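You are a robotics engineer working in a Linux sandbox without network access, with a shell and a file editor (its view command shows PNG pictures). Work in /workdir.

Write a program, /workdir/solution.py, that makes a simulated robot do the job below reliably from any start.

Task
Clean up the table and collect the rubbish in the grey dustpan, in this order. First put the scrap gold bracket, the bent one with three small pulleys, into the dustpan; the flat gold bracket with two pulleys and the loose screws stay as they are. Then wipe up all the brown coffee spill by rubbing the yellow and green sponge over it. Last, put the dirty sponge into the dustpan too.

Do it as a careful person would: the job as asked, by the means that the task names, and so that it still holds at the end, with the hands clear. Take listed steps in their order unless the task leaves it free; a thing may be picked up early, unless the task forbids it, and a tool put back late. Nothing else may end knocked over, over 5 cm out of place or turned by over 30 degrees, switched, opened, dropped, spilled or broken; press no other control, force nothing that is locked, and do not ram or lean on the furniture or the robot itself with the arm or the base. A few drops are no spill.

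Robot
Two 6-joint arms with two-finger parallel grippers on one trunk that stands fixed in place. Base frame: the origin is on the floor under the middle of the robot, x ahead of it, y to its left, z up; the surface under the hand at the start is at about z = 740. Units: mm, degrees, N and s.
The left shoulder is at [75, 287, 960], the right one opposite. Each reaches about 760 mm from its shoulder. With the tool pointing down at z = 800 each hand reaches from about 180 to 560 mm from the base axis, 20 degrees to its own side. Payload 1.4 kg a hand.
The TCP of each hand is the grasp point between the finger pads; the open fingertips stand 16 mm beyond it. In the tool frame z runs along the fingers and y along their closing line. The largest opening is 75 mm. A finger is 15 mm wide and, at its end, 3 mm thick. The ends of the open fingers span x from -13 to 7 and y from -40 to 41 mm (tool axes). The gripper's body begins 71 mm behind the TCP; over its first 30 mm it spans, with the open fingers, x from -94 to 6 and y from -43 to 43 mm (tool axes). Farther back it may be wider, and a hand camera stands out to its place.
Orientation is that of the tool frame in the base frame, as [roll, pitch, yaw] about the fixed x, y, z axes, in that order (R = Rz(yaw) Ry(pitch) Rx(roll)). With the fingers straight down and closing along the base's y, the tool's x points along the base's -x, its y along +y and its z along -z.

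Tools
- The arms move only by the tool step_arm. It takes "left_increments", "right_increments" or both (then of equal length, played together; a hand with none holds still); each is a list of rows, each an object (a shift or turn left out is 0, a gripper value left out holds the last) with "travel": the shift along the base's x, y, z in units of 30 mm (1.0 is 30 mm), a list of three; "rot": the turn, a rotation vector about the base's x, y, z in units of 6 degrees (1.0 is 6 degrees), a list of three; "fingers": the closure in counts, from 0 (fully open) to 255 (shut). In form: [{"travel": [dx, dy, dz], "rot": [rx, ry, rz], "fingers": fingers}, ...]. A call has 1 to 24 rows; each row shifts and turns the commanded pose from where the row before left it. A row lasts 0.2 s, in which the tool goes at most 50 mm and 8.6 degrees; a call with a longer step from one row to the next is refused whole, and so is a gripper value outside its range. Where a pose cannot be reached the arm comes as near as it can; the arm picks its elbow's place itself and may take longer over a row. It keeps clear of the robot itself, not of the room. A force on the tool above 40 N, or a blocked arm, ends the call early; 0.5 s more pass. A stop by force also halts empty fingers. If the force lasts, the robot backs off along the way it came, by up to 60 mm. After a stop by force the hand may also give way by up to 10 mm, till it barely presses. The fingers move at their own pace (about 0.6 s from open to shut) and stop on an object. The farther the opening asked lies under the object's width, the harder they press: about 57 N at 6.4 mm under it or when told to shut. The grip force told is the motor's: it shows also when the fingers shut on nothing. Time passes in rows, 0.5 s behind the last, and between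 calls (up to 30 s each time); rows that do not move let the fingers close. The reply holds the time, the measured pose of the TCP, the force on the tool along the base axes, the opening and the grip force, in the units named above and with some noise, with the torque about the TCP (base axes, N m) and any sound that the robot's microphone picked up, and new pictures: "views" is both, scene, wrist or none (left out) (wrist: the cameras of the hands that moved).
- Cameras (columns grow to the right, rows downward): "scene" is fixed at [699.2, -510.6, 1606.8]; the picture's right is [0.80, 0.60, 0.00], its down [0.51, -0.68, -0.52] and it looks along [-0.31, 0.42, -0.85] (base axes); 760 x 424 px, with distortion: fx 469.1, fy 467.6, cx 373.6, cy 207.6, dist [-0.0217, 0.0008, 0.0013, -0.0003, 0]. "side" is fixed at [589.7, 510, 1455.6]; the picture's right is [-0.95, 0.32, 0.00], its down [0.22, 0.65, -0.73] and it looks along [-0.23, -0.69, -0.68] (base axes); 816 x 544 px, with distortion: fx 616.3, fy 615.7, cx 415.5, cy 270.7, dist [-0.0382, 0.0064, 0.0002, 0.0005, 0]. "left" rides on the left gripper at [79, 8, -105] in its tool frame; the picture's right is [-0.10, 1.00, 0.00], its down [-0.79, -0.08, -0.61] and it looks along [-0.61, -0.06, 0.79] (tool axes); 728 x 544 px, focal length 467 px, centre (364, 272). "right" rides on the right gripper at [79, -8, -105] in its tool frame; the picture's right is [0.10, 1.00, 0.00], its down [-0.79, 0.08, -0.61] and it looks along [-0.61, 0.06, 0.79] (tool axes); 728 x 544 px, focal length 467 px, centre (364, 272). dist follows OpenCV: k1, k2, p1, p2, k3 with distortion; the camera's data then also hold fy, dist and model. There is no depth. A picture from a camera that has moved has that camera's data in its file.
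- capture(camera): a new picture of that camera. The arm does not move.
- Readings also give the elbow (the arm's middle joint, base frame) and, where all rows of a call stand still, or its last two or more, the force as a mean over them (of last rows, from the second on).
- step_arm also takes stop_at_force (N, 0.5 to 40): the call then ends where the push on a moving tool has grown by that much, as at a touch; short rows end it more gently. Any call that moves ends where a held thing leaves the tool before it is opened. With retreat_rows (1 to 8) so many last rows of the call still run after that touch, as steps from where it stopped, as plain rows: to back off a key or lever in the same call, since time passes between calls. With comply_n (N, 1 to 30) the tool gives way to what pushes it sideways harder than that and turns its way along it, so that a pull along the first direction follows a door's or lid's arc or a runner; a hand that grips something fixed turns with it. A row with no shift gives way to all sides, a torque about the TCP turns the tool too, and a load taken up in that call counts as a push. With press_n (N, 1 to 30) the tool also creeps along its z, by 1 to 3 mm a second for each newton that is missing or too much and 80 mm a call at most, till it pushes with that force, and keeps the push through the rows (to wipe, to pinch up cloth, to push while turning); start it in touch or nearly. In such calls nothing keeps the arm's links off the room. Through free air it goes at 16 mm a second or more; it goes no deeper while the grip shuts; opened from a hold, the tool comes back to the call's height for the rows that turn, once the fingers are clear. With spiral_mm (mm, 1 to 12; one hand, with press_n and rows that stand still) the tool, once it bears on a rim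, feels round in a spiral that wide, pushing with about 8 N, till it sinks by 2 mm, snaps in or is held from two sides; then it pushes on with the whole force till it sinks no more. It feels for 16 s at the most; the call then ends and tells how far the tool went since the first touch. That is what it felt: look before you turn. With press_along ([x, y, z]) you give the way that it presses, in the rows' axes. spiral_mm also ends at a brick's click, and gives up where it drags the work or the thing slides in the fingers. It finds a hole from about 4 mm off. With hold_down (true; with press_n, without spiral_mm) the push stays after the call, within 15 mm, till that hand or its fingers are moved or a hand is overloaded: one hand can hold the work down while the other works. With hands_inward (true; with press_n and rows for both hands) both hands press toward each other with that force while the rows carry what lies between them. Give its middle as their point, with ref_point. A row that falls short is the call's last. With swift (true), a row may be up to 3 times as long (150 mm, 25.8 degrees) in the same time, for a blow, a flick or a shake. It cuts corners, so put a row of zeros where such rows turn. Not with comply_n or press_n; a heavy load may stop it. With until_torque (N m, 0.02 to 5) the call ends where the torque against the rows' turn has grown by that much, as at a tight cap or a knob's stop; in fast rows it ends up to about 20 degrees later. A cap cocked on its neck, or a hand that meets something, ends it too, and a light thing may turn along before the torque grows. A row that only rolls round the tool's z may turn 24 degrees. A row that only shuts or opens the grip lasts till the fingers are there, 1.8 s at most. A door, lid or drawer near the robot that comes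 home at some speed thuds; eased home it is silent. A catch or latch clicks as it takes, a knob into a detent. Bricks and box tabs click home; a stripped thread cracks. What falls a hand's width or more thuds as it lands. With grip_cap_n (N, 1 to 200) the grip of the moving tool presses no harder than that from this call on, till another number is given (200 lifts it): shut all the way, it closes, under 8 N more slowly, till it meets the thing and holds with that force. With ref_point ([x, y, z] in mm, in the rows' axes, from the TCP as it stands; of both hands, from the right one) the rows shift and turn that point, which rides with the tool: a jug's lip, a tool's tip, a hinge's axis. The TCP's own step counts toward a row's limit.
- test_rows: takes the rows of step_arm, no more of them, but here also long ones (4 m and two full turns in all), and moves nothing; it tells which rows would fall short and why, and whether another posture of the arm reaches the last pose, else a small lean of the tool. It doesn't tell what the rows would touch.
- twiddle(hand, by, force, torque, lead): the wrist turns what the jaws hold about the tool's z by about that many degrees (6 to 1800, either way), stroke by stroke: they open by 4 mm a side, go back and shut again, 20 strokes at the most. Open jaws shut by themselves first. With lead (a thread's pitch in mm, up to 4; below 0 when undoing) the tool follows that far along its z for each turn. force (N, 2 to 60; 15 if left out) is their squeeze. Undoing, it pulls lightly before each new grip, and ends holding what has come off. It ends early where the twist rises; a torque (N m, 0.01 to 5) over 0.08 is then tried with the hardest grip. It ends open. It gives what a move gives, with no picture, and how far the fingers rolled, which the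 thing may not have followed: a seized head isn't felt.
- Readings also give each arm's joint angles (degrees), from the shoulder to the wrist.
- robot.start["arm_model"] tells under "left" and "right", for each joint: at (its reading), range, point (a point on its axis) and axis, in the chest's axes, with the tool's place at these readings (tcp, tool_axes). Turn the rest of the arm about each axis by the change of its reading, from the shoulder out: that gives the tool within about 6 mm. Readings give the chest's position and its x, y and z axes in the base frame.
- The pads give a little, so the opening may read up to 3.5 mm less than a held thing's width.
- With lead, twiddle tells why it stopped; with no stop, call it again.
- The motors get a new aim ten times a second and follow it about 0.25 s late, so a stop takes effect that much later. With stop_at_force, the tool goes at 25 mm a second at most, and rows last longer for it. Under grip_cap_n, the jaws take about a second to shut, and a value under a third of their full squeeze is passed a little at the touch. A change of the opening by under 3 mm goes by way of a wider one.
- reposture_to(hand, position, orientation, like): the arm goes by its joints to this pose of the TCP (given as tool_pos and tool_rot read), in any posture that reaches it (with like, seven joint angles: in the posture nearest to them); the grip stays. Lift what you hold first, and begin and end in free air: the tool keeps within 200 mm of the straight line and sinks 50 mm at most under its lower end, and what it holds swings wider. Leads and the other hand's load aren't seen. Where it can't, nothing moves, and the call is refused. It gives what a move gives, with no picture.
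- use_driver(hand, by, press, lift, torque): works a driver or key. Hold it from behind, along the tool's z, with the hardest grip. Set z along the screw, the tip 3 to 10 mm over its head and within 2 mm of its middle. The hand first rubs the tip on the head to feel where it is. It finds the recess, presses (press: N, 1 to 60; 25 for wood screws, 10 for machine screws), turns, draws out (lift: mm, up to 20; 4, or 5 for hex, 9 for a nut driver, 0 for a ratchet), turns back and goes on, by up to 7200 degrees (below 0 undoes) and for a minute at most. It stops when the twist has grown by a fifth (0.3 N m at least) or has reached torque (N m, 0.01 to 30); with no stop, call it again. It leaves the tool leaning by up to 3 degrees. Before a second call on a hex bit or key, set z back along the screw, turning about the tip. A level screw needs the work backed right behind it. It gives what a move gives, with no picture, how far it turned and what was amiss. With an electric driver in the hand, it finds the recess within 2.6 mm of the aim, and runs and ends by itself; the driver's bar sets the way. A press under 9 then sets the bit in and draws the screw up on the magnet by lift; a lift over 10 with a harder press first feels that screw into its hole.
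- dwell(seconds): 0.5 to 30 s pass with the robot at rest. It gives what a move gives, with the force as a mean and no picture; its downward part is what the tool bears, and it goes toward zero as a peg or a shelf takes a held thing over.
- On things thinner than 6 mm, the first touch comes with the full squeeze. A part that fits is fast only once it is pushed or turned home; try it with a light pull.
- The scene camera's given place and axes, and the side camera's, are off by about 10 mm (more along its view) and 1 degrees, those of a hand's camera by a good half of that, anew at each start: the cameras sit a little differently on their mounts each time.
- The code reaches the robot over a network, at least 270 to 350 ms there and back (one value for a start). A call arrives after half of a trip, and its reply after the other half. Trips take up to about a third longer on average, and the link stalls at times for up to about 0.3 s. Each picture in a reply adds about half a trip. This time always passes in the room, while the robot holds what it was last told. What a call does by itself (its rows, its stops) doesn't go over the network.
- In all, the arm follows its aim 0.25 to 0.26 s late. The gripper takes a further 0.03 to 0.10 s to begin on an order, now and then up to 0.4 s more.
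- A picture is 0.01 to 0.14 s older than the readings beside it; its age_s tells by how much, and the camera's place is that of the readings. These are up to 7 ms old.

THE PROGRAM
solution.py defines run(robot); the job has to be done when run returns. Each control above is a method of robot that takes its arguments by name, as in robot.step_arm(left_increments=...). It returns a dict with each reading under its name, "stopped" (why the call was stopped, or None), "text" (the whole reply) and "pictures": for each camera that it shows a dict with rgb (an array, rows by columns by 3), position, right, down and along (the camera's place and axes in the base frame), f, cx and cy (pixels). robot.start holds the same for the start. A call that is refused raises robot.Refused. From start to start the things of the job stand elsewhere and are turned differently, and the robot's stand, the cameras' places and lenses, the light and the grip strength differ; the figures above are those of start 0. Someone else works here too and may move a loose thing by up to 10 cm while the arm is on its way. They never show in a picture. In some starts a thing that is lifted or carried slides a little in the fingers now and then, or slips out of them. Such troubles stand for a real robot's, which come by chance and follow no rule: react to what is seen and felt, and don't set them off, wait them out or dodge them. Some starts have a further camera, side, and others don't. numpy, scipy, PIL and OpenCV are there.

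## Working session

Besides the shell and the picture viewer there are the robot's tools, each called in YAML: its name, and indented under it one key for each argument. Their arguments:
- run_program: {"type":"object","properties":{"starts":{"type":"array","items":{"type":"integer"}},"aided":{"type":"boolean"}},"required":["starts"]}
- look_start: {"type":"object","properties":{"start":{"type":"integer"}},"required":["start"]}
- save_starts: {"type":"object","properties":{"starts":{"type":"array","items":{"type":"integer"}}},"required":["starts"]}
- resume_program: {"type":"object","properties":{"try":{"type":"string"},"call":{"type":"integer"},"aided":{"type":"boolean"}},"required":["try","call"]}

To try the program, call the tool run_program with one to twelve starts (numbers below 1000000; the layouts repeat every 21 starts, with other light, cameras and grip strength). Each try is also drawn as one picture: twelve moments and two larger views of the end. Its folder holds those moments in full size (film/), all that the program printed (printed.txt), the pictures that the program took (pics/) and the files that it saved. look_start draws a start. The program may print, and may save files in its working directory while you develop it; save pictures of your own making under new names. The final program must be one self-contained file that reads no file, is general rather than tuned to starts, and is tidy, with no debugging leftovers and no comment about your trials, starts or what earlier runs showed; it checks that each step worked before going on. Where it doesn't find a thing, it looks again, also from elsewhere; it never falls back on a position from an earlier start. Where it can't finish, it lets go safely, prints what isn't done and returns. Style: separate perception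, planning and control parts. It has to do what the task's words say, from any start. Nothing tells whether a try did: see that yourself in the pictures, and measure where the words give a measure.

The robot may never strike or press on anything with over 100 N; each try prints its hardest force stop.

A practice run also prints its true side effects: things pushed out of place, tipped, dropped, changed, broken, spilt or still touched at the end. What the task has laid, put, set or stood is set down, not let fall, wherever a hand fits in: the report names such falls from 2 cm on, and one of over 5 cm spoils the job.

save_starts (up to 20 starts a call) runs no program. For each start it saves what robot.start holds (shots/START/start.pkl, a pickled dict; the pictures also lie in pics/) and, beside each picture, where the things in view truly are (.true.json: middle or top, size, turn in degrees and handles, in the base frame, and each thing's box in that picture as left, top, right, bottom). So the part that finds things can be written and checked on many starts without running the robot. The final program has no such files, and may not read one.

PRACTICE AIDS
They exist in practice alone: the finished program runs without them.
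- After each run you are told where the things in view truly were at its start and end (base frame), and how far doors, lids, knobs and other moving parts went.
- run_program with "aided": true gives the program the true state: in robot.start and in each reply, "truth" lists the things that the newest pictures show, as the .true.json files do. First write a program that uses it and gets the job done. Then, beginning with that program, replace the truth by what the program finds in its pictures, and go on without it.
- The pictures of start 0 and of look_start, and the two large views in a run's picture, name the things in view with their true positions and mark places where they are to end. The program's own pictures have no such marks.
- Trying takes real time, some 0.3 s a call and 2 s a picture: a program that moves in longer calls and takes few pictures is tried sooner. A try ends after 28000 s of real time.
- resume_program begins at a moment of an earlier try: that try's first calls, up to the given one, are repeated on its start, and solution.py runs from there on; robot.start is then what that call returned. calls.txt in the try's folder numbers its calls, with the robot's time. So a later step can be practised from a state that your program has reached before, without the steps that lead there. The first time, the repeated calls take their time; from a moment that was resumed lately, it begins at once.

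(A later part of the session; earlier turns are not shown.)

View /workdir/runs/070_start145/film.png

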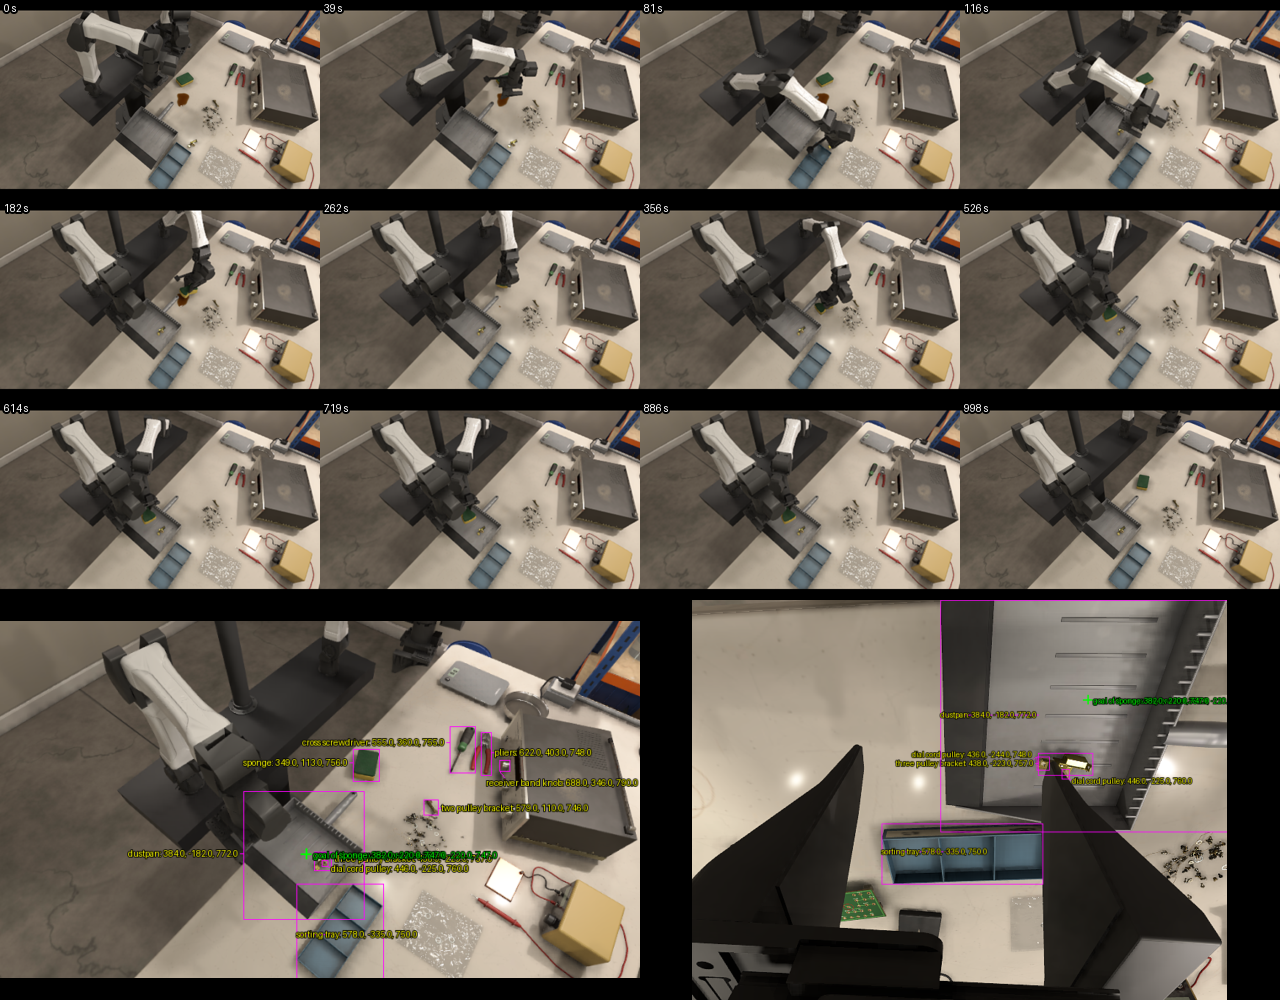

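```bash
cd /workdir; ls dev dev/bak/v069; cat dev/build.sh; wc -l dev/bak/v069/*; head -c 1500 runs/070_start145/calls.txt; ls runs/070_start145/pics | grep png | tr '\n' ' '
```

```text
dev:
b1.py
b2.py
b3.py
bak
base.py
body.txt
bs.sh
build.sh
c1.py
c2.py
c3.py
camerr.py
cord.py
dbg.py
drop.py
e.py
e1.py
e2.py
e3.py
e4.py
e5.py
e6.py
e7.py
e8.py
ed.py
ends.py
f1.py
f2.py
f3.py
g1.py
g10.py
g11.py
g12.py
g13.py
g14.py
g15.py
g16.py
g17.py
g18.py
g19.py
g2.py
g20.py
g21.py
g22.py
g23.py
g24.py
g25.py
g26.py
g27.py
g28.py
g29.py
g3.py
g30.py
g31.py
g32.py
g4.py
g5.py
g6.py
g7.py
g8.py
g9.py
hr.sh
lib.py
mk.sh
mm.py
mock.py
mont.py
mw.sh
nt.sh
overview.py
p0.py
p1.py
p2.py
p3.py
pan.py
pics
rp.py
s1.py
s2.py
s3.py
sight.pkl
sp.py
t.py
t2.py
t3.py
t4.py
t5.py
t6.py
t7.py
tr.sh
trace.txt
v.py
v1.py
v2.py
v3.py
w.py
z.py

dev/bak/v069:
dbg.py
final.py
p0.py
p1.py
p2.py
p3.py
#!/bin/bash
cd /workdir/dev
if [ "$1" = final ]; then cat p0.py p1.py p2.py p3.py | grep -v '#D$' > ../solution.py
else cat p0.py p1.py p2.py p3.py dbg.py > ../solution.py; fi
if [ "$1" = bracket ]; then cat >> ../solution.py <<'P'
def _only(self):
    print(self.persist(self.survey), self.persist(lambda: self.put_in_pan(BRACKET)))
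Cleanup.run = _only
P
fi
python -m py_compile ../solution.py && wc -l ../solution.py
    84 dev/bak/v069/dbg.py
  1793 dev/bak/v069/final.py
   323 dev/bak/v069/p0.py
   486 dev/bak/v069/p1.py
   364 dev/bak/v069/p2.py
   647 dev/bak/v069/p3.py
  3697 total
1 0.3 s capture
2 1.6 s capture
3 4.4 s step_arm
4 6.5 s step_arm
5 7.5 s step_arm
6 11.0 s step_arm
7 12.0 s step_arm
8 14.6 s step_arm
9 15.6 s step_arm
10 17.4 s step_arm
11 18.4 s step_arm
12 24.1 s step_arm
13 27.7 s step_arm
14 28.7 s step_arm
15 32.4 s step_arm
16 33.4 s step_arm
17 35.8 s step_arm
18 36.8 s step_arm
19 38.7 s step_arm
20 39.7 s step_arm
21 45.4 s step_arm
22 45.7 s capture
23 46.2 s capture
24 46.8 s capture
25 47.3 s capture
26 49.9 s capture
27 54.5 s step_arm
28 55.5 s step_arm
29 56.5 s capture
30 62.5 s step_arm
31 64.0 s step_arm
32 65.0 s step_arm
33 66.6 s step_arm
34 67.8 s step_arm
35 68.8 s step_arm
36 69.8 s step_arm
37 70.8 s step_arm
38 71.8 s step_arm
39 72.8 s step_arm
40 73.8 s step_arm
41 74.8 s step_arm
42 75.8 s step_arm
43 80.7 s step_arm
44 82.3 s step_arm
45 84.7 s step_arm
46 86.2 s step_arm
47 89.3 s step_arm
48 90.3 s step_arm
49 90.8 s capture
50 92.4 s step_arm
51 93.6 s step_arm
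52 94.8 s step_arm
53 95.8 s step_arm
54 96.8 s step_arm
55 97.8 s step_arm
56 98.8 s step_arm
57 99.8 s step_arm
58 100.8 s step_arm
59 101.8 s step_arm
60 102.8 s step_arm
61 104.0 s step_arm
62 105.8 s step_arm
63 106.7 s step_arm
64 108.0 s step_arm
65 108.9 s step_arm
66 109.9 s step_arm
67 112.3 s step_arm
68 112.6 s capture
69 116.4 s step_arm
70 117.4 s step_arm
71 118.6 s capture
72 122.3 s step_arm
73 125.7 s step_arm
74 126.7 s step_arm
75 127.5 s capture
76 147.6 s step_arm
77 148.8 s step_arm
78 149.8 s step_arm
79 151.3 s step_arm
80 000_left.png 000_right.png 000_scene.png 000_side.png 001_side.png 002_side.png 006_left.png 008_left.png 011_left.png 014_left.png 018_right.png 021_right.png 023_right.png 026_right.png 029_side.png 030_scene.png 031_side.png 032_scene.png 033_side.png 036_right.png 037_side.png 041_right.png 053_right.png 058_right.png 061_right.png 062_side.png 079_right.png 082_right.png 085_side.png 088_right.png 089_side.png 093_left.png 094_side.png 098_left.png 111_left.png 117_left.png 118_side.png 121_left.png 157_left.png 158_side.png 161_right.png 163_right.png 165_right.png 169_side.png 170_scene.png 171_side.png 172_scene.png 174_left.png 190_side.png 193_left.png 194_side.png 195_scene.png 199_left.png 211_left.png 219_left.png 220_side.png 222_left.png 295_left.png 296_side.png 298_right.png 300_right.png 303_right.png 306_side.png 307_scene.png 315_left.png 316_side.png 386_left.png 387_side.png 456_left.png 457_side.png 526_left.png 527_side.png 595_left.png 596_side.png 665_left.png 666_side.png 735_left.png 736_side.png 804_left.png 805_side.png 
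```

```bash
cd /workdir/dev; cat p3.py | sed -n 1,420p
```

```text
# --------------------------------------------------------------------------------------------------
# Control
# --------------------------------------------------------------------------------------------------

class Trouble(Exception):
    """A step went wrong in a way that another attempt may mend."""


# A fit that breaks down on a poor picture is a setback like any other.
SETBACKS = (Trouble, ArithmeticError, ValueError, cv2.error)


class Arm:
    """One arm's readings, the pose that it was last told, and its simple moves."""

    def __init__(self, robot, side):
        self.robot, self.side, self.reply = robot, side, robot.start
        joints = robot.start["arm_model"][side]["point"]
        self.shoulder = at_height(joints[0], joints[1][2]) + robot.start["chest position"]
        self.command = self.reading
        self.eye = HandEye(self._shot(), self.shoulder)
        self.grasp = None

    def read(self, name):
        return np.asarray(self.reply[f"{self.side}_{name}"], float)

    @property
    def reach(self):
        return Reach(self.shoulder + self.eye.shift)

    @property
    def reading(self):
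        return Pose(self.read("tool_pos"), turn("xyz", self.read("tool_rot")))

    @property
    def pose(self):
        return self.eye.corrected(self.reading)

    @property
    def aim(self):
        return self.eye.corrected(self.command)

    @property
    def opening(self):
        return float(self.read("width"))

    def feels_load(self):
        return self.opening > 3 and self.read("grip_force") > 2.5

    def sees_load(self):
        view = self.look()
        between = self.pose.to_base(combinations([-25, 35], [-15, 15], [0, 25]))
        share = np.mean((view.gold() | view.green())[view.silhouette(between) > 0])
        check(self.grasp.kind.name, None, f"held {share:.2f} w {self.opening}", view, self)  #D
        return share > 0.05 and self.read("grip_force") > 2.5

    def parts(self):
        """Convex parts that enclose the arm and its hand."""
        frame = self.reach.rotation(*self.reach.posture(self.pose)[:2])
        wrist = self.pose.to_base(WRIST) + WRIST_MOTORS @ frame.T
        links = ([self.reach.base, self.read("elbow")], [self.read("elbow"), wrist[0]], wrist)
        cube = combinations(*[[-45, 45]] * 3) @ frame.T
        return ([self.pose.to_base(part) for part in hand_parts(self.opening)]
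                + [np.vstack([joint + cube for joint in link]) for link in links])

    def _shot(self):
        pictures = self.reply.get("pictures") or {}
        if self.side not in pictures:
            pictures = self.robot.capture(camera=self.side)["pictures"]
        return Shot(pictures[self.side], self.reading, self.opening)

    def _settle(self):
        """Makes the pose that is read the commanded one, after a call that fell short."""
        self.command = self.reading
        with suppress(self.robot.Refused):
            self.reply = self.robot.reposture_to(
                hand=self.side, position=self.read("tool_pos").tolist(),
                orientation=self.read("tool_rot").tolist(), like=self.read("joint angles").tolist())

    def _send(self, rows, **options):
        """Plays rows and tells whether all of them were carried out."""
        try:
            self.reply = self.robot.step_arm(**{f"{self.side}_increments": rows}, **options)
            stopped = self.reply["stopped"]
        except self.robot.Refused as refusal:
            stopped = str(refusal)
        trace(self, rows, options)  #D
        if not stopped and "out of reach" not in self.reply["text"]:
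            return True
        self._settle()
        # The robot reports a loss also when a thing merely settles between the fingers.
        if stopped and ("left the tool" not in stopped or self.grasp and not self.feels_load()):
            raise Trouble(f"the {self.side} arm was stopped: {stopped}")
        return False

    def follow(self, poses, stride=35.0, opening=None):
        """Goes through the poses and tells whether it got to the last."""
        fingers = {} if opening is None else {"fingers": closure(opening)}
        steps = plan_rows(self.command, [self.eye.as_read(pose) for pose in poses], stride)
        for first in range(0, len(steps), ROWS_PER_CALL):
            rows = []
            for step in steps[first:first + ROWS_PER_CALL]:
                shift, rotation = self.command.way_to(step)
                rows.append({"travel": (shift / 30).tolist(), "rot": (rotation / 6).tolist(),
                             **fingers})
                self.command = step
            if not self._send(rows):
                return False
        return True

    def nudge(self, shift, stride=12.0):
        return self.follow([self.aim.shifted(shift)], stride)

    def set_fingers(self, opening):
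        for _ in range(3):
            if self._send([{"fingers": closure(opening)}, {}, {}, {}], grip_cap_n=GRIP_FORCE):
                break

    def pinch(self, opening):
        """Closes the fingers gently from that opening, with their lower tip on the bench."""
        sink = -self.pose.tip_rise(PINCH_STEP)
        rows = [{"travel": (sink / 30).tolist(), "fingers": closure(width)}
                for width in np.arange(opening, 0, -PINCH_STEP)]
        self.command = self.command.shifted(len(rows) * sink)
        self._send(rows, grip_cap_n=PINCH_FORCE)

    def shoot(self):
        self._send([{}], views="wrist")
        return self._shot()

    def look(self):
        return self.eye.view(self.shoot())

    def travel(self, goal, terrain, opening=FULL_OPENING):
        """Goes to a pose, or to as near over it as is safe, and arrives there from above."""
        if self.grasp:
            body, opening = np.vstack([hand_points(self.opening), self.grasp.load()]), None
        else:
            body = hand_points(max(self.opening, opening))
        for _ in range(3):
            if self.follow(plan_travel(self.reach, self.aim, goal, body, terrain), opening=opening):
                break
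        if apart(self.pose.position, goal.position) > 30:
            raise Trouble(f"the {self.side} arm did not get where it was sent")

    def lower(self, goal, direction):
        """Feels down a line through the goal till the hand rests; gives its height over it."""
        slope, lost = direction / -direction[2], 0.0
        height = self.pose.position[2] - goal.position[2]
        for _ in range(30):
            step = np.clip(height / 5, 6, 15)
            astray = goal.position - height * slope - self.pose.position
            slanting = np.clip(height - PLUMB_STRETCH, 0, step)
            onward = (slanting * slope + 0.7 * astray * (slanting > 0)) * LEVEL
            if not self.nudge(onward - step * UP, stride=8.0) and not self.grasp:
                raise Trouble(f"the {self.side} arm is at the end of its reach")
            before, height = height, self.pose.position[2] - goal.position[2]
            lost = lost + step - (before - height) if before - height < step / 2 else 0.0
            lag = self.pose.position[2] - self.aim.position[2]
            if lost > 7 and lag > np.interp(height, [8, 20], [11, 26]):
                self.nudge((lost - 3) * UP)
                return height
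            if height < -25:
                break
        raise Trouble(f"the {self.side} hand did not meet the bench")

    def rise(self, height):
        """Lifts the hand by a little, however much the joints stick."""
        z = self.pose.position[2] + height
        self.nudge((z - self.aim.position[2]) * UP)
        for _ in range(6):
            missing = z - self.pose.position[2]
            if missing < 1.5:
                break
            self.nudge(max(missing, 4.0) * UP)

    def withdraw(self):
        """Backs the open hand out along its fingers, or lifts what it holds straight up."""
        for _ in range(3):
            missing = TABLE_Z + LIFT_HEIGHT - self.pose.position[2]
            if missing < 5:
                break
            lag = max(self.pose.position[2] - self.aim.position[2], 0)
            freed = self.aim.shifted((lag + 8) * UP)
            way = [freed.shifted(rise * UP) if self.grasp else freed.drawn_back(rise)
                   for rise in np.linspace(0, missing, 4)]
            if self.follow([self.reach.drawn_in(pose) for pose in way], stride=14.0):
                break

    def shake_off(self):
        """Lifts the open hand a little, and shakes it for as long as a thing clings to a finger."""
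        before, space = self.look(), self.pose.to_base(combinations([-40, 50], [-50, 50], [0, 35]))
        shaking_z = self.pose.position[2] + 4
        self.rise(10.0)
        axis = self.reading.rotation[:, 2]
        rows = [{"rot": (axis * angle / 6).tolist()} for angle in (12, *[-24, 24] * 9, -12, 0)]
        for _ in range(30):
            after = self.look()
            if not rides_along(before, after, space):
                return
            self.nudge((shaking_z - self.aim.position[2]) * UP)
            self._send(rows, swift=True)
            before = after

    def let_go(self):
        grasp, self.grasp = self.grasp, None
        self.set_fingers(grasp.grip.opening)
        if grasp.kind.may_cling:
            self.shake_off()
        self.withdraw()


def closure(opening):
    return int(round(255 * np.clip(1 - opening / FULL_OPENING, 0, 1)))


class Cleanup:
    """The job, step by step, with what is known of the bench."""

    def __init__(self, robot):
        self.robot = robot
        self.arms = [Arm(robot, side) for side in ("left", "right")]
        self.camera_shifts = {name: np.zeros(3) for name in ("side", "scene")
                              if name in robot.start["pictures"]}
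        self.clutter = np.zeros(BENCH.shape, bool)
        self.pan = None
        self.spill = None
        self.things = {}
        self.failed_grasps = []
        self.wiping_passes = 0

    # ---- Looking and getting about

    def other(self, arm):
        return self.arms[1 - self.arms.index(arm)]

    def arm_near(self, place):
        return min(self.arms, key=lambda arm: apart(arm.reach.base, place))

    def terrain(self, without=None, with_handle=True, avoided=False):
        things = [thing for kind, thing in self.things.items() if kind is not without]
        return Terrain(self.pan, self.clutter | avoided, things, with_handle)

    def rest(self, arm):
        pose = plan_rest(arm.reach)
        if np.linalg.norm(arm.pose.position - pose.position) > 30:
            arm.travel(pose, self.terrain())

    def send(self, arm, pose, opening=FULL_OPENING):
        if not self.other(arm).grasp:
            self.rest(self.other(arm))
        arm.travel(pose, self.terrain(), opening)

    def shoot(self, arm, place, distance, aside=0.0, rolls=(0,)):
        self.send(arm, plan_look(arm.reach, arm.eye.mount, place, distance, aside, rolls))
        return arm.shoot()

    def look_at(self, arm, place, distance=250.0):
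        return arm.eye.view(self.shoot(arm, place, distance, rolls=(0, -45, 45, -80, 80)))

    def fixed_view(self, name):
        picture = self.robot.capture(camera=name)["pictures"][name]
        view = View(picture, self.camera_shifts[name] + picture["position"], picture_axes(picture))
        view.hide([part for arm in self.arms for part in arm.parts()], 2)
        return view

    def fixed_views(self):
        return map(self.fixed_view, self.camera_shifts)

    def clear_views(self):
        """The fixed cameras' views with both arms out of the way."""
        for arm in self.arms:
            self.rest(arm)
        return list(self.fixed_views())

    def searching_views(self):
        """Ever more laborious looks: by the fixed cameras, then by the hands from many places."""
        yield from self.fixed_views()
        yield from self.clear_views()
        for arm in self.arms[::-1]:
            for x, share in ((420, 0.1), (420, 1.0), (600, 1.2), (620, 0.3)):
                if not arm.grasp:
                    yield self.look_at(arm, np.array([x, share * arm.reach.base[1], TABLE_Z]), 420)

    def search(self, find):
        return (found for view in self.searching_views() for found in find(view))

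    def recognise(self, kind, view, lenience=0.0):
        return [thing for thing in kind.find(view) if thing.size[1] > kind.least_width - lenience]

    def map_clutter(self, view, thing):
        parts = [*self.pan.parts(margin=15), widened(self.spill.outline, 20),
                 replace(thing, size=np.add(thing.size, [6, 4, 0])).points()]
        clutter, seen = find_clutter(view, parts)
        near = seen & (apart(BENCH.xy, view.origin) < 1.7 * (view.origin[2] - TABLE_Z))
        self.clutter[near] = clutter[near]

    def note_pan(self, views):
        """Takes the dustpan's place from these views; what lies in it goes along."""
        for pan in find_dustpans(*views):
            before, self.pan = self.pan, pan
            for thing in self.things.values():
                if before.holds(thing.centre):
                    thing.centre = self.pan.to_base(before.to_own(thing.centre))
        check("pan", self.pan)  #D

    def pan_is_in_place(self):
        """Tells whether the dustpan is seen where it stood; if not, it is looked for anew."""
        if any(PanMatcher(view).confirms(self.pan) for view in self.fixed_views()):
            return True
        print("PAN DOUBT"); note("PAN DOUBT")  #D
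        self.note_pan(self.clear_views())
        return False

    def align_fixed_cameras(self):
        """Makes them agree on the spill's place; one that does not see it is used no more."""
        centres = [follow_spill(view, self.spill) for view in self.clear_views()]
        shifts = {name: self.camera_shifts[name] + self.spill.centre - centre
                  for name, centre in zip(self.camera_shifts, centres) if centre is not None}
        self.camera_shifts = shifts or self.camera_shifts

    def survey(self):
        """Finds the dustpan and the spill, and makes all the cameras agree on the spill's place."""
        self.pan = next(self.search(find_dustpans), None)
        self.spill = self.spill or next(self.search(find_spills), None)
        if self.pan is None or self.spill is None:
            raise Trouble(f"the {'dustpan' if self.spill else 'spill'} was not found")
        for arm in self.arms:
            looks = ((370, 0.3), (370, -0.3), (290, 0.0), (220, 0.0))
            shots = [self.shoot(arm, self.spill.centre, *look) for look in looks]
            arm.eye.seat_camera(shots)
            if not arm.eye.level(shots, self.spill):
                self.spill = None
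                raise Trouble(f"the {arm.side} hand's camera did not see the spill")
            self.spill = complete_spill(arm.eye.view(shots[-1]), self.spill)
        self.align_fixed_cameras()
        self.note_pan(self.clear_views())

    # ---- Picking up and setting down

    def best_grasp(self, arm, kind, thing, plan_uses):
        grasps = plan_grasps(arm.reach, kind, thing, self.terrain(without=kind), self.failed_grasps)
        return choose_grasp(grasps, lambda grasp: plan_uses(arm, grasp))

    def examine(self, arm, kind, place, lenience=0.0):
        """Looks closely at a thing and at what lies round it."""
        for _ in range(3):
            view = self.look_at(arm, place)
            thing = nearest(self.recognise(kind, view, lenience), place)
            if thing is None:
                return None
            if thing.whole and apart(thing.centre, place) < 45:
                break
            place = thing.centre
        self.map_clutter(view, thing)
        self.things[kind] = thing
        check(kind.name, thing, "examine", view)  #D
        return thing

    def locate(self, kind, arm=None):
        """Finds a thing and measures it with the given hand's camera, or with the nearer hand's."""
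        for rough in self.search(lambda view: self.recognise(kind, view, lenience=3.0)):
            check(kind.name, rough, "rough")  #D
            looker = arm or self.arm_near(rough.centre)
            thing = self.examine(looker, kind, rough.centre)
            if thing:
                return looker, thing
        raise Trouble(f"the {kind.name} was not found")

    def resight(self, arm, grasp, doubt):
        """Moves a grasp to where its thing now appears, given the doubt in the hand's height."""
        view, last = arm.look(), grasp.thing
        if not self.pan.holds(last.centre):
            view.hide(self.pan.parts_before(last.centre, view.origin), 2)
            if view.share_in_sight(last) < 0.45:
                check(grasp.kind.name, last, "blind", view)  #D
                return grasp
        seen = nearest(grasp.kind.find(view, last), last.centre)
        check(grasp.kind.name, seen, "servo", view)  #D
        offset = seen.centre - last.centre if seen else np.full(3, np.inf)
        twist = skew(seen.yaw, last.yaw) if seen else 0.0
        if np.linalg.norm(offset) > 30 or abs(offset[2]) > 6 * doubt or abs(twist) > 15:
            raise Trouble(f"the {grasp.kind.name} is no longer where it was seen")
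        # Its apparent size tells its distance, which is weighed against the hand's height.
        ray = (seen.centre - view.origin) / np.linalg.norm(seen.centre - view.origin)
        offset -= ray * offset[2] * ray[2] / (ray[2] ** 2 + (doubt / RANGE_DOUBT) ** 2)
        arm.eye.sag += offset[2]
        note("offset", offset, twist)  #D
        return grasp.moved(last.centre + offset, last.yaw + twist)

    def straddle(self, arm, grasp):
        """Sets the open fingertips on the bench on both sides of a thing; gives the thing."""
        kind, hover = grasp.kind, grasp.thing.size[2] + HOVER_CLEARANCE
        self.send(arm, grasp.pose.drawn_back(hover + 22), grasp.grip.opening)
        lead = np.zeros(3)
        for attempt in range(4):
            arm.follow([grasp.pose.drawn_back(hover)], stride=12.0)
            grasp = self.resight(arm, grasp, doubt=7.0)
            touching = grasp.pose.drawn_back(-kind.tip_height).shifted(lead)
            height = arm.lower(touching, touching.rotation[:, 2])
            note("touch", height, arm.eye.sag)  #D
            if height + arm.eye.sag > 17:
                raise Trouble(f"the fingers met something on their way down to the {kind.name}")
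            arm.eye.sag += height
            grasp = self.resight(arm, grasp, doubt=1.2)
            miss = (grasp.pose.position - arm.pose.position) * LEVEL
            note("miss", miss @ turn("Z", grasp.thing.yaw))  #D
            along = miss - arm.pose.centring_shift(arm.pose.position + miss)
            if np.linalg.norm(along) < grasp.grip.tolerance + attempt / 2:
                return grasp.thing
            lead = lead + miss / 2
            arm.withdraw()
        raise Trouble(f"the fingers could not be set beside the {kind.name}")

    def pick_up(self, arm, grasp):
        show_grasp(self, arm, grasp)  #D
        kind, thing = grasp.kind, self.straddle(arm, grasp)
        if kind.tip_height:
            arm.rise(kind.tip_height)
        else:
```

```bash
cd /workdir/dev; cat p3.py | sed -n 421,700p; cat dbg.py
```

```text
            arm.pinch(grasp.grip.opening)
        arm.set_fingers(grasp.squeezed)
        centre = thing.centre - arm.pose.centring_shift(thing.centre)
        arm.grasp = replace(grasp, pose=arm.pose, thing=replace(thing, centre=centre))
        if not arm.feels_load():
            arm.let_go()
            raise Trouble(f"the fingers missed the {kind.name}")
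        self.things.pop(kind, None)
        arm.withdraw()
        self.check_load(arm)

    def check_load(self, arm):
        if not arm.sees_load():
            name = arm.grasp.kind.name
            if arm.feels_load():
                self.put_back(arm)
            else:
                arm.let_go()
            raise Trouble(f"the {name} is not in the hand")

    def carry(self, arm, plan_uses):
        """Brings the held thing over the best place for it."""
        spots = plan_uses(arm, arm.grasp)
        if not spots:
            self.put_back(arm)
            raise Trouble("no free place is within reach")
        show_grasp(self, arm, spots[0])  #D
        self.send(arm, spots[0].pose)
        self.check_load(arm)
        return spots[0]

    def set_down(self, arm, spot):
        height = arm.lower(spot.pose, -UP)
        note("set down", height)  #D
        if height > 25:
            raise Trouble(f"the {spot.kind.name} met something on its way down")
        self.things[spot.kind] = spot.thing
        arm.rise(3.0)
        arm.let_go()

    def put_back(self, arm):
        self.send(arm, arm.grasp.pose)
        self.set_down(arm, arm.grasp)

    # ---- What can be done with a grasp

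    def spots_in_pan(self, arm, grasp):
        places = pan_places(self.pan, grasp.kind)
        return plan_set_downs(arm.reach, grasp, places, self.terrain(without=grasp.kind))

    def spots_to_pass_on(self, arm, grasp):
        """Free, dry places between the arms, where the other hand can take the thing."""
        terrain = self.terrain(without=grasp.kind)
        wet = BENCH.filled(self.spill.outline) & (len(self.spill.dirt) > 0)
        places = free_places(self.terrain(without=grasp.kind, avoided=wet), self.spill.centre)
        taker = self.other(arm)
        spots = [replace(spot, cost=spot.cost + taking.cost)
                 for spot in plan_set_downs(arm.reach, grasp, places, terrain)
                 for taking in plan_grasps(taker.reach, spot.kind, spot.thing, terrain)[:1]]
        return sorted(spots, key=lambda spot: spot.cost)

    def spots_aside(self, arm, grasp):
        """Places that leave the other hand room to look at the spill."""
        place = self.spill.centre + [0, np.copysign(240, arm.shoulder[1]), 0]
        return plan_set_downs(arm.reach, grasp, place[None], self.terrain())

    def wipes(self, arm, grasp):
        gap = HANDLE_GAPS[min(self.wiping_passes, len(HANDLE_GAPS) - 1)]
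        ground = self.terrain(without=SPONGE, with_handle=False)
        return plan_wipes(arm.reach, grasp, self.spill, self.pan, gap, ground)

    def take(self, kind, plan_uses):
        """Gets a thing into a hand that can make that use of it, passing it on if need be."""
        holder = next((arm for arm in self.arms if arm.grasp), None)
        for _ in range(3):
            if holder and plan_uses(holder, holder.grasp):
                return holder
            if holder:
                self.set_down(holder, self.carry(holder, self.spots_to_pass_on))
            looker, thing = self.locate(kind, holder and self.other(holder))
            self.pan_is_in_place()
            for uses in (plan_uses, self.spots_to_pass_on):
                options = [(arm, self.best_grasp(arm, kind, thing, uses)) for arm in self.arms]
                options = [(arm, grasp) for arm, grasp in options if grasp]
                if options:
                    break
            else:
                raise Trouble(f"the {kind.name} is out of reach")
            holder, grasp = min(options, key=lambda pair: pair[1].cost)
            if holder is not looker:
                thing = self.examine(holder, kind, thing.centre) or thing
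                grasp = self.best_grasp(holder, kind, thing, uses) or grasp
            try:
                self.pick_up(holder, grasp)
            except Trouble:
                self.failed_grasps.append(grasp)
                raise
        raise Trouble(f"no way was found to hold the {kind.name}")

    # ---- The steps of the job

    def lies_in_pan(self, kind):
        self.pan_is_in_place()
        place = self.things[kind].centre
        thing = self.examine(self.arm_near(place), kind, place, lenience=5.0)
        return thing is not None and self.pan.holds(thing.centre)

    def put_in_pan(self, kind):
        arm = self.take(kind, self.spots_in_pan)
        spot = self.carry(arm, self.spots_in_pan)
        if not self.pan_is_in_place():
            spot = self.carry(arm, self.spots_in_pan)
        self.set_down(arm, spot)
        if not self.lies_in_pan(kind):
            raise Trouble(f"the {kind.name} is not seen in the dustpan")

    def rub(self, arm, wipe, rounds=3):
        """Rubs through the stroke ends, aiming beyond each by what the hand fell short of it."""
        self.send(arm, wipe.entry)
        self.check_load(arm)
        height = arm.lower(wipe.entry, -UP)
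        note("rub touch", height)  #D
        if abs(height) > 14:
            self.put_back(arm)
            raise Trouble("the sponge has shifted in the fingers")
        ends, press = wipe.stroke_ends, (height - WIPE_DEPTH) * UP
        leads = np.tile(press, (len(ends.position), 1))
        try:
            for index in list(range(len(leads))) * rounds:
                arm.follow([ends[index].shifted(leads[index])], stride=20.0)
                leads[index] += 0.9 * (ends[index].position - arm.pose.position) * LEVEL
                leads[index, :2] = leads[index, :2].clip(-28, 28)
                note("stroke", index, arm.pose.position - ends[index].position)  #D
        finally:
            arm.follow([wipe.entry.shifted(height * UP)], stride=20.0)
        arm.withdraw()

    def spill_views(self, arm):
        for aside in (0.0, 0.35, -0.35):
            view = arm.eye.view(self.shoot(arm, self.spill.centre, 260, aside))
            view.hide(self.other(arm).parts(), 2)
            yield view
        yield from self.clear_views()

    def stains(self, arm):
        """What a hand's camera still finds of the spill, and further views if some is hidden."""
        found = []
        for view in self.spill_views(arm):
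            view.hide(self.pan.parts(margin=4), 2)
            stains, in_sight = find_stains(view, self.spill)
            show_stains(view, self.spill, stains, in_sight)  #D
            found.append(stains[::1 + len(stains) // 300])
            if in_sight > 0.97:
                break
        return np.vstack(found)

    def wipe(self):
        arm = self.take(SPONGE, self.wipes)
        if not self.pan_is_in_place():
            arm = self.take(SPONGE, self.wipes)
        wipe = self.wipes(arm, arm.grasp)[0]
        note("wipe", wipe.cost, "entry", wipe.entry.position, wipe.stroke_ends.position[:, :2].ravel(), arm.reach.posture(wipe.entry))  #D
        self.rub(arm, wipe)
        self.wiping_passes += 1
        self.carry(arm, self.spots_aside)
        self.pan_is_in_place()
        self.spill.dirt = self.stains(self.other(arm))
        if len(self.spill.dirt):
            stained = BENCH.filled(flat_hull(self.spill.dirt))
            self.clutter &= ~grown(stained, 6 * self.wiping_passes)
            self.note_pan(self.clear_views())
            # The next pass may need another grip, or the other hand.
            self.set_down(arm, self.carry(arm, self.spots_to_pass_on))
            raise Trouble("some coffee is left on the table")

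    def recover(self):
        """Frees the hands after trouble; what is still held stays held."""
        for arm in self.arms:
            if arm.grasp and not arm.feels_load():
                lifted = arm.pose.position[2] > arm.grasp.pose.position[2] + 15
                if not (lifted and arm.sees_load()):
                    arm.let_go()
            arm.withdraw()
            if not arm.grasp:
                arm.eye.sag = 0.0

    def persist(self, step):
        """Tries a step until it works; gives the last trouble if it never does."""
        trouble = None
        for _ in range(ATTEMPTS):
            try:
                if trouble:
                    self.recover()
                step()
                return None
            except SETBACKS as setback:
                trouble = setback
                if not isinstance(setback, Trouble): traceback.print_exc()  #D
                print("TROUBLE", trouble); note("TROUBLE", trouble)  #D
        return trouble

    def clear_hands(self):
        for arm in self.arms:
            if arm.grasp:
                self.put_back(arm)
            self.rest(arm)

    def run(self):
        steps = [("survey the bench", self.survey),
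                 ("put the bent bracket into the dustpan", lambda: self.put_in_pan(BRACKET)),
                 ("wipe up the coffee", self.wipe),
                 ("put the sponge into the dustpan", lambda: self.put_in_pan(SPONGE))]
        for index, (_, step) in enumerate(steps):
            trouble = self.persist(step)
            if trouble:
                print(f"Not done: {'; '.join(name for name, _ in steps[index:])} ({trouble}).")
                break
        else:
            print("Done: the bracket and the sponge lie in the dustpan and the coffee is wiped up.")
        final_look(self)  #D
        trouble = self.persist(self.clear_hands)
        if trouble:
            print(f"Not done: clear the hands ({trouble}).")


def run(robot):
    Cleanup(robot).run()


import os, pickle, time, traceback
np.set_printoptions(precision=1, suppress=True, linewidth=250)
_TR = open('trace.txt', 'w'); _TRUTH = {}; _N = [0, 0]; _LOG = []
_NAMES = {'bracket': 'three pulley bracket', 'sponge': 'sponge', 'pan': 'dustpan'}
def note(*a):
    print('#', *[round(float(x), 2) if isinstance(x, (float, np.floating)) else x for x in a], file=_TR, flush=True)
def trace(arm, rows, options):
    r = arm.reply; s, w = arm.command.way_to(arm.reading)
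    extra = [l for l in r['text'].split('\n') if not l.startswith(('t:', 'left_', 'right_', 'chest', 'truth')) and 'allow a turn' not in l]
    print(_N[1], arm.side[0], 't', r['t'], 'n', len(rows), 'p', arm.reading.position, 'e', s, w, 'f', arm.read('ft_force'), 'w', arm.opening, arm.read('grip_force'), 'sl %.0f' % arm.reach.slack(arm.command), r['stopped'] or '', ' | '.join(extra)[:300], file=_TR, flush=True)
def _save(tag, im):
    _N[0] += 1; cv2.imwrite('d%03d_%s.jpg' % (_N[0], tag), np.ascontiguousarray(im[..., ::-1]))
_vi = View.__init__
def _init(self, picture, *a, **k):
    _vi(self, picture, *a, **k); self.rgb = np.asarray(picture['rgb'], np.uint8)
View.__init__ = _init
def _yaw(t):
    if 'yaw' in t: return t['yaw']
    if 'corners' not in t: return 0
    k = np.array(t['corners'], float); e = max([k[1] - k[0], k[2] - k[1]], key=lambda v: np.hypot(*v[:2])); return np.degrees(np.arctan2(e[1], e[0]))
def check(name, thing, tag='', view=None, arm=None):
    t = _TRUTH.get(_NAMES[name]); e = ''
    if t and thing is not None:
        c = thing.origin if name == 'pan' else thing.centre
        e = ('err', c - t['centre'], 'yaw', round(float(skew(thing.yaw, _yaw(t)))))
    if t and arm: e = ('in hand', arm.pose.to_tool(np.array(t['centre'])), 'thought', arm.grasp.pose.to_tool(arm.grasp.thing.centre))
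    note('check', name, tag, thing and (getattr(thing, 'centre', getattr(thing, 'origin', 0)), round(float(thing.yaw)), np.array(getattr(thing, 'size', 0)), bool(getattr(thing, 'whole', 1))), *e)
    if view is not None:
        im = view.rgb.copy(); im[cv2.morphologyEx(view.visible, cv2.MORPH_GRADIENT, disc(1)) > 0] = (0, 90, 255)
        if thing is not None and thing.shape:
            for q in thing.parts(): cv2.polylines(im, [cv2.convexHull(np.int32(view.project(q)))], True, (255, 0, 0))
        elif thing is not None:
            for k in (0, 1): cv2.polylines(im, [np.int32(view.project(thing.points()[np.array([0, 2, 6, 4]) + k]))], True, (255, 0, 0))
        _save(name + '_' + tag.split()[0], im)
def show_grasp(job, arm, g):
    note('plan', arm.side, g.kind.name, 'open', g.grip.opening, 'cost', g.cost, 'at', g.pose.position, 'posture', arm.reach.posture(g.pose), 'zxy', Rotation.from_matrix(g.pose.rotation @ FINGERS_DOWN).as_euler('ZXY', degrees=True), 'thing yaw', g.thing.yaw, 'slack', arm.reach.slack(g.pose))
    H = job.terrain(without=g.kind).heights; im = cv2.resize(np.dstack([np.uint8(255 - H * 3.5)] * 3), None, fx=2, fy=2)
    for P, col in ((g.pose.to_base(hand_points(g.grip.opening)), None), (g.thing.points(5), (0, 160, 0))):
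        for p in P[np.argsort(-P[:, 2])]:
            u = (p[:2] - BENCH.low) / BENCH.cell * 2; h = int(np.clip((p[2] - TABLE_Z) * 4, 0, 255))
            cv2.circle(im, (int(u[1]), int(u[0])), 1, col or (255 - h, 0, h), -1)
    _save('plan', im[::-1, ::-1])
def show_stains(view, spill, stains, share):
    note('stains', len(stains), share); im = view.rgb.copy()
    cv2.polylines(im, [np.int32(view.project(spill.centre + (spill.outline - spill.centre) * 1.3))], True, (0, 0, 255))
    for u in np.int32(view.project(stains[::7])): cv2.circle(im, tuple(map(int, u)), 0, (255, 0, 0))
    _save('stains', im)
def _safe(f):
    def g(*a, **k):
        try: f(*a, **k)
        except Exception as e: print('hook', f.__name__, repr(e))
    return g
trace, check, show_grasp, show_stains = map(_safe, (trace, check, show_grasp, show_stains))
class _Robot:
    def __init__(s, r): s.r = r; s.start = r.start; s.Refused = r.Refused; s._t(r.start)
    def _t(s, o):
        for t in o.get('truth') or []: _TRUTH[t['name']] = t
        if 'left_width' in o: s.last = o
        if o.get('pictures'): _LOG.append((_N[1], {k: v for k, v in {**s.last, **o}.items() if k != 'text'}))
        _N[1] += 1
        return o
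    def step_arm(s, **k): return s._t(s.r.step_arm(**k))
    def reposture_to(s, **k): note('resync'); return s._t(s.r.reposture_to(**k))
    def capture(s, **k): return s._t(s.r.capture(**k))
def final_look(job):
    try:
        arm = job.arms[0 if job.arms[1].grasp else 1]; view = arm.eye.view(job.shoot(arm, job.spill.centre, 260)); view.hide(job.pan.parts(), 8)
        st, share = find_stains(view, job.spill); note('final stains', len(st), share); _save('final', view.rgb)
        if len(st): print('FINAL STAINS', len(st))
    except Exception as e: print('final look', repr(e))
_run = run
def run(robot):
    if len(robot.start.get('pictures') or {}) < 3:
        robot.start['pictures'] = {}
        for n in ('side', 'scene', 'left', 'right'):
            with suppress(robot.Refused): robot.start['pictures'].update(robot.capture(camera=n)['pictures'])
    try: _run(_Robot(robot))
    except Exception: traceback.print_exc(file=_TR); raise
    finally:
        _TR.flush()
        for _, o in _LOG: o['pictures'] = {n: dict(c, rgb=cv2.imencode('.png', np.asarray(c['rgb']))[1]) for n, c in o['pictures'].items()}
        pickle.dump(_LOG, open('log.pkl', 'wb'))
```

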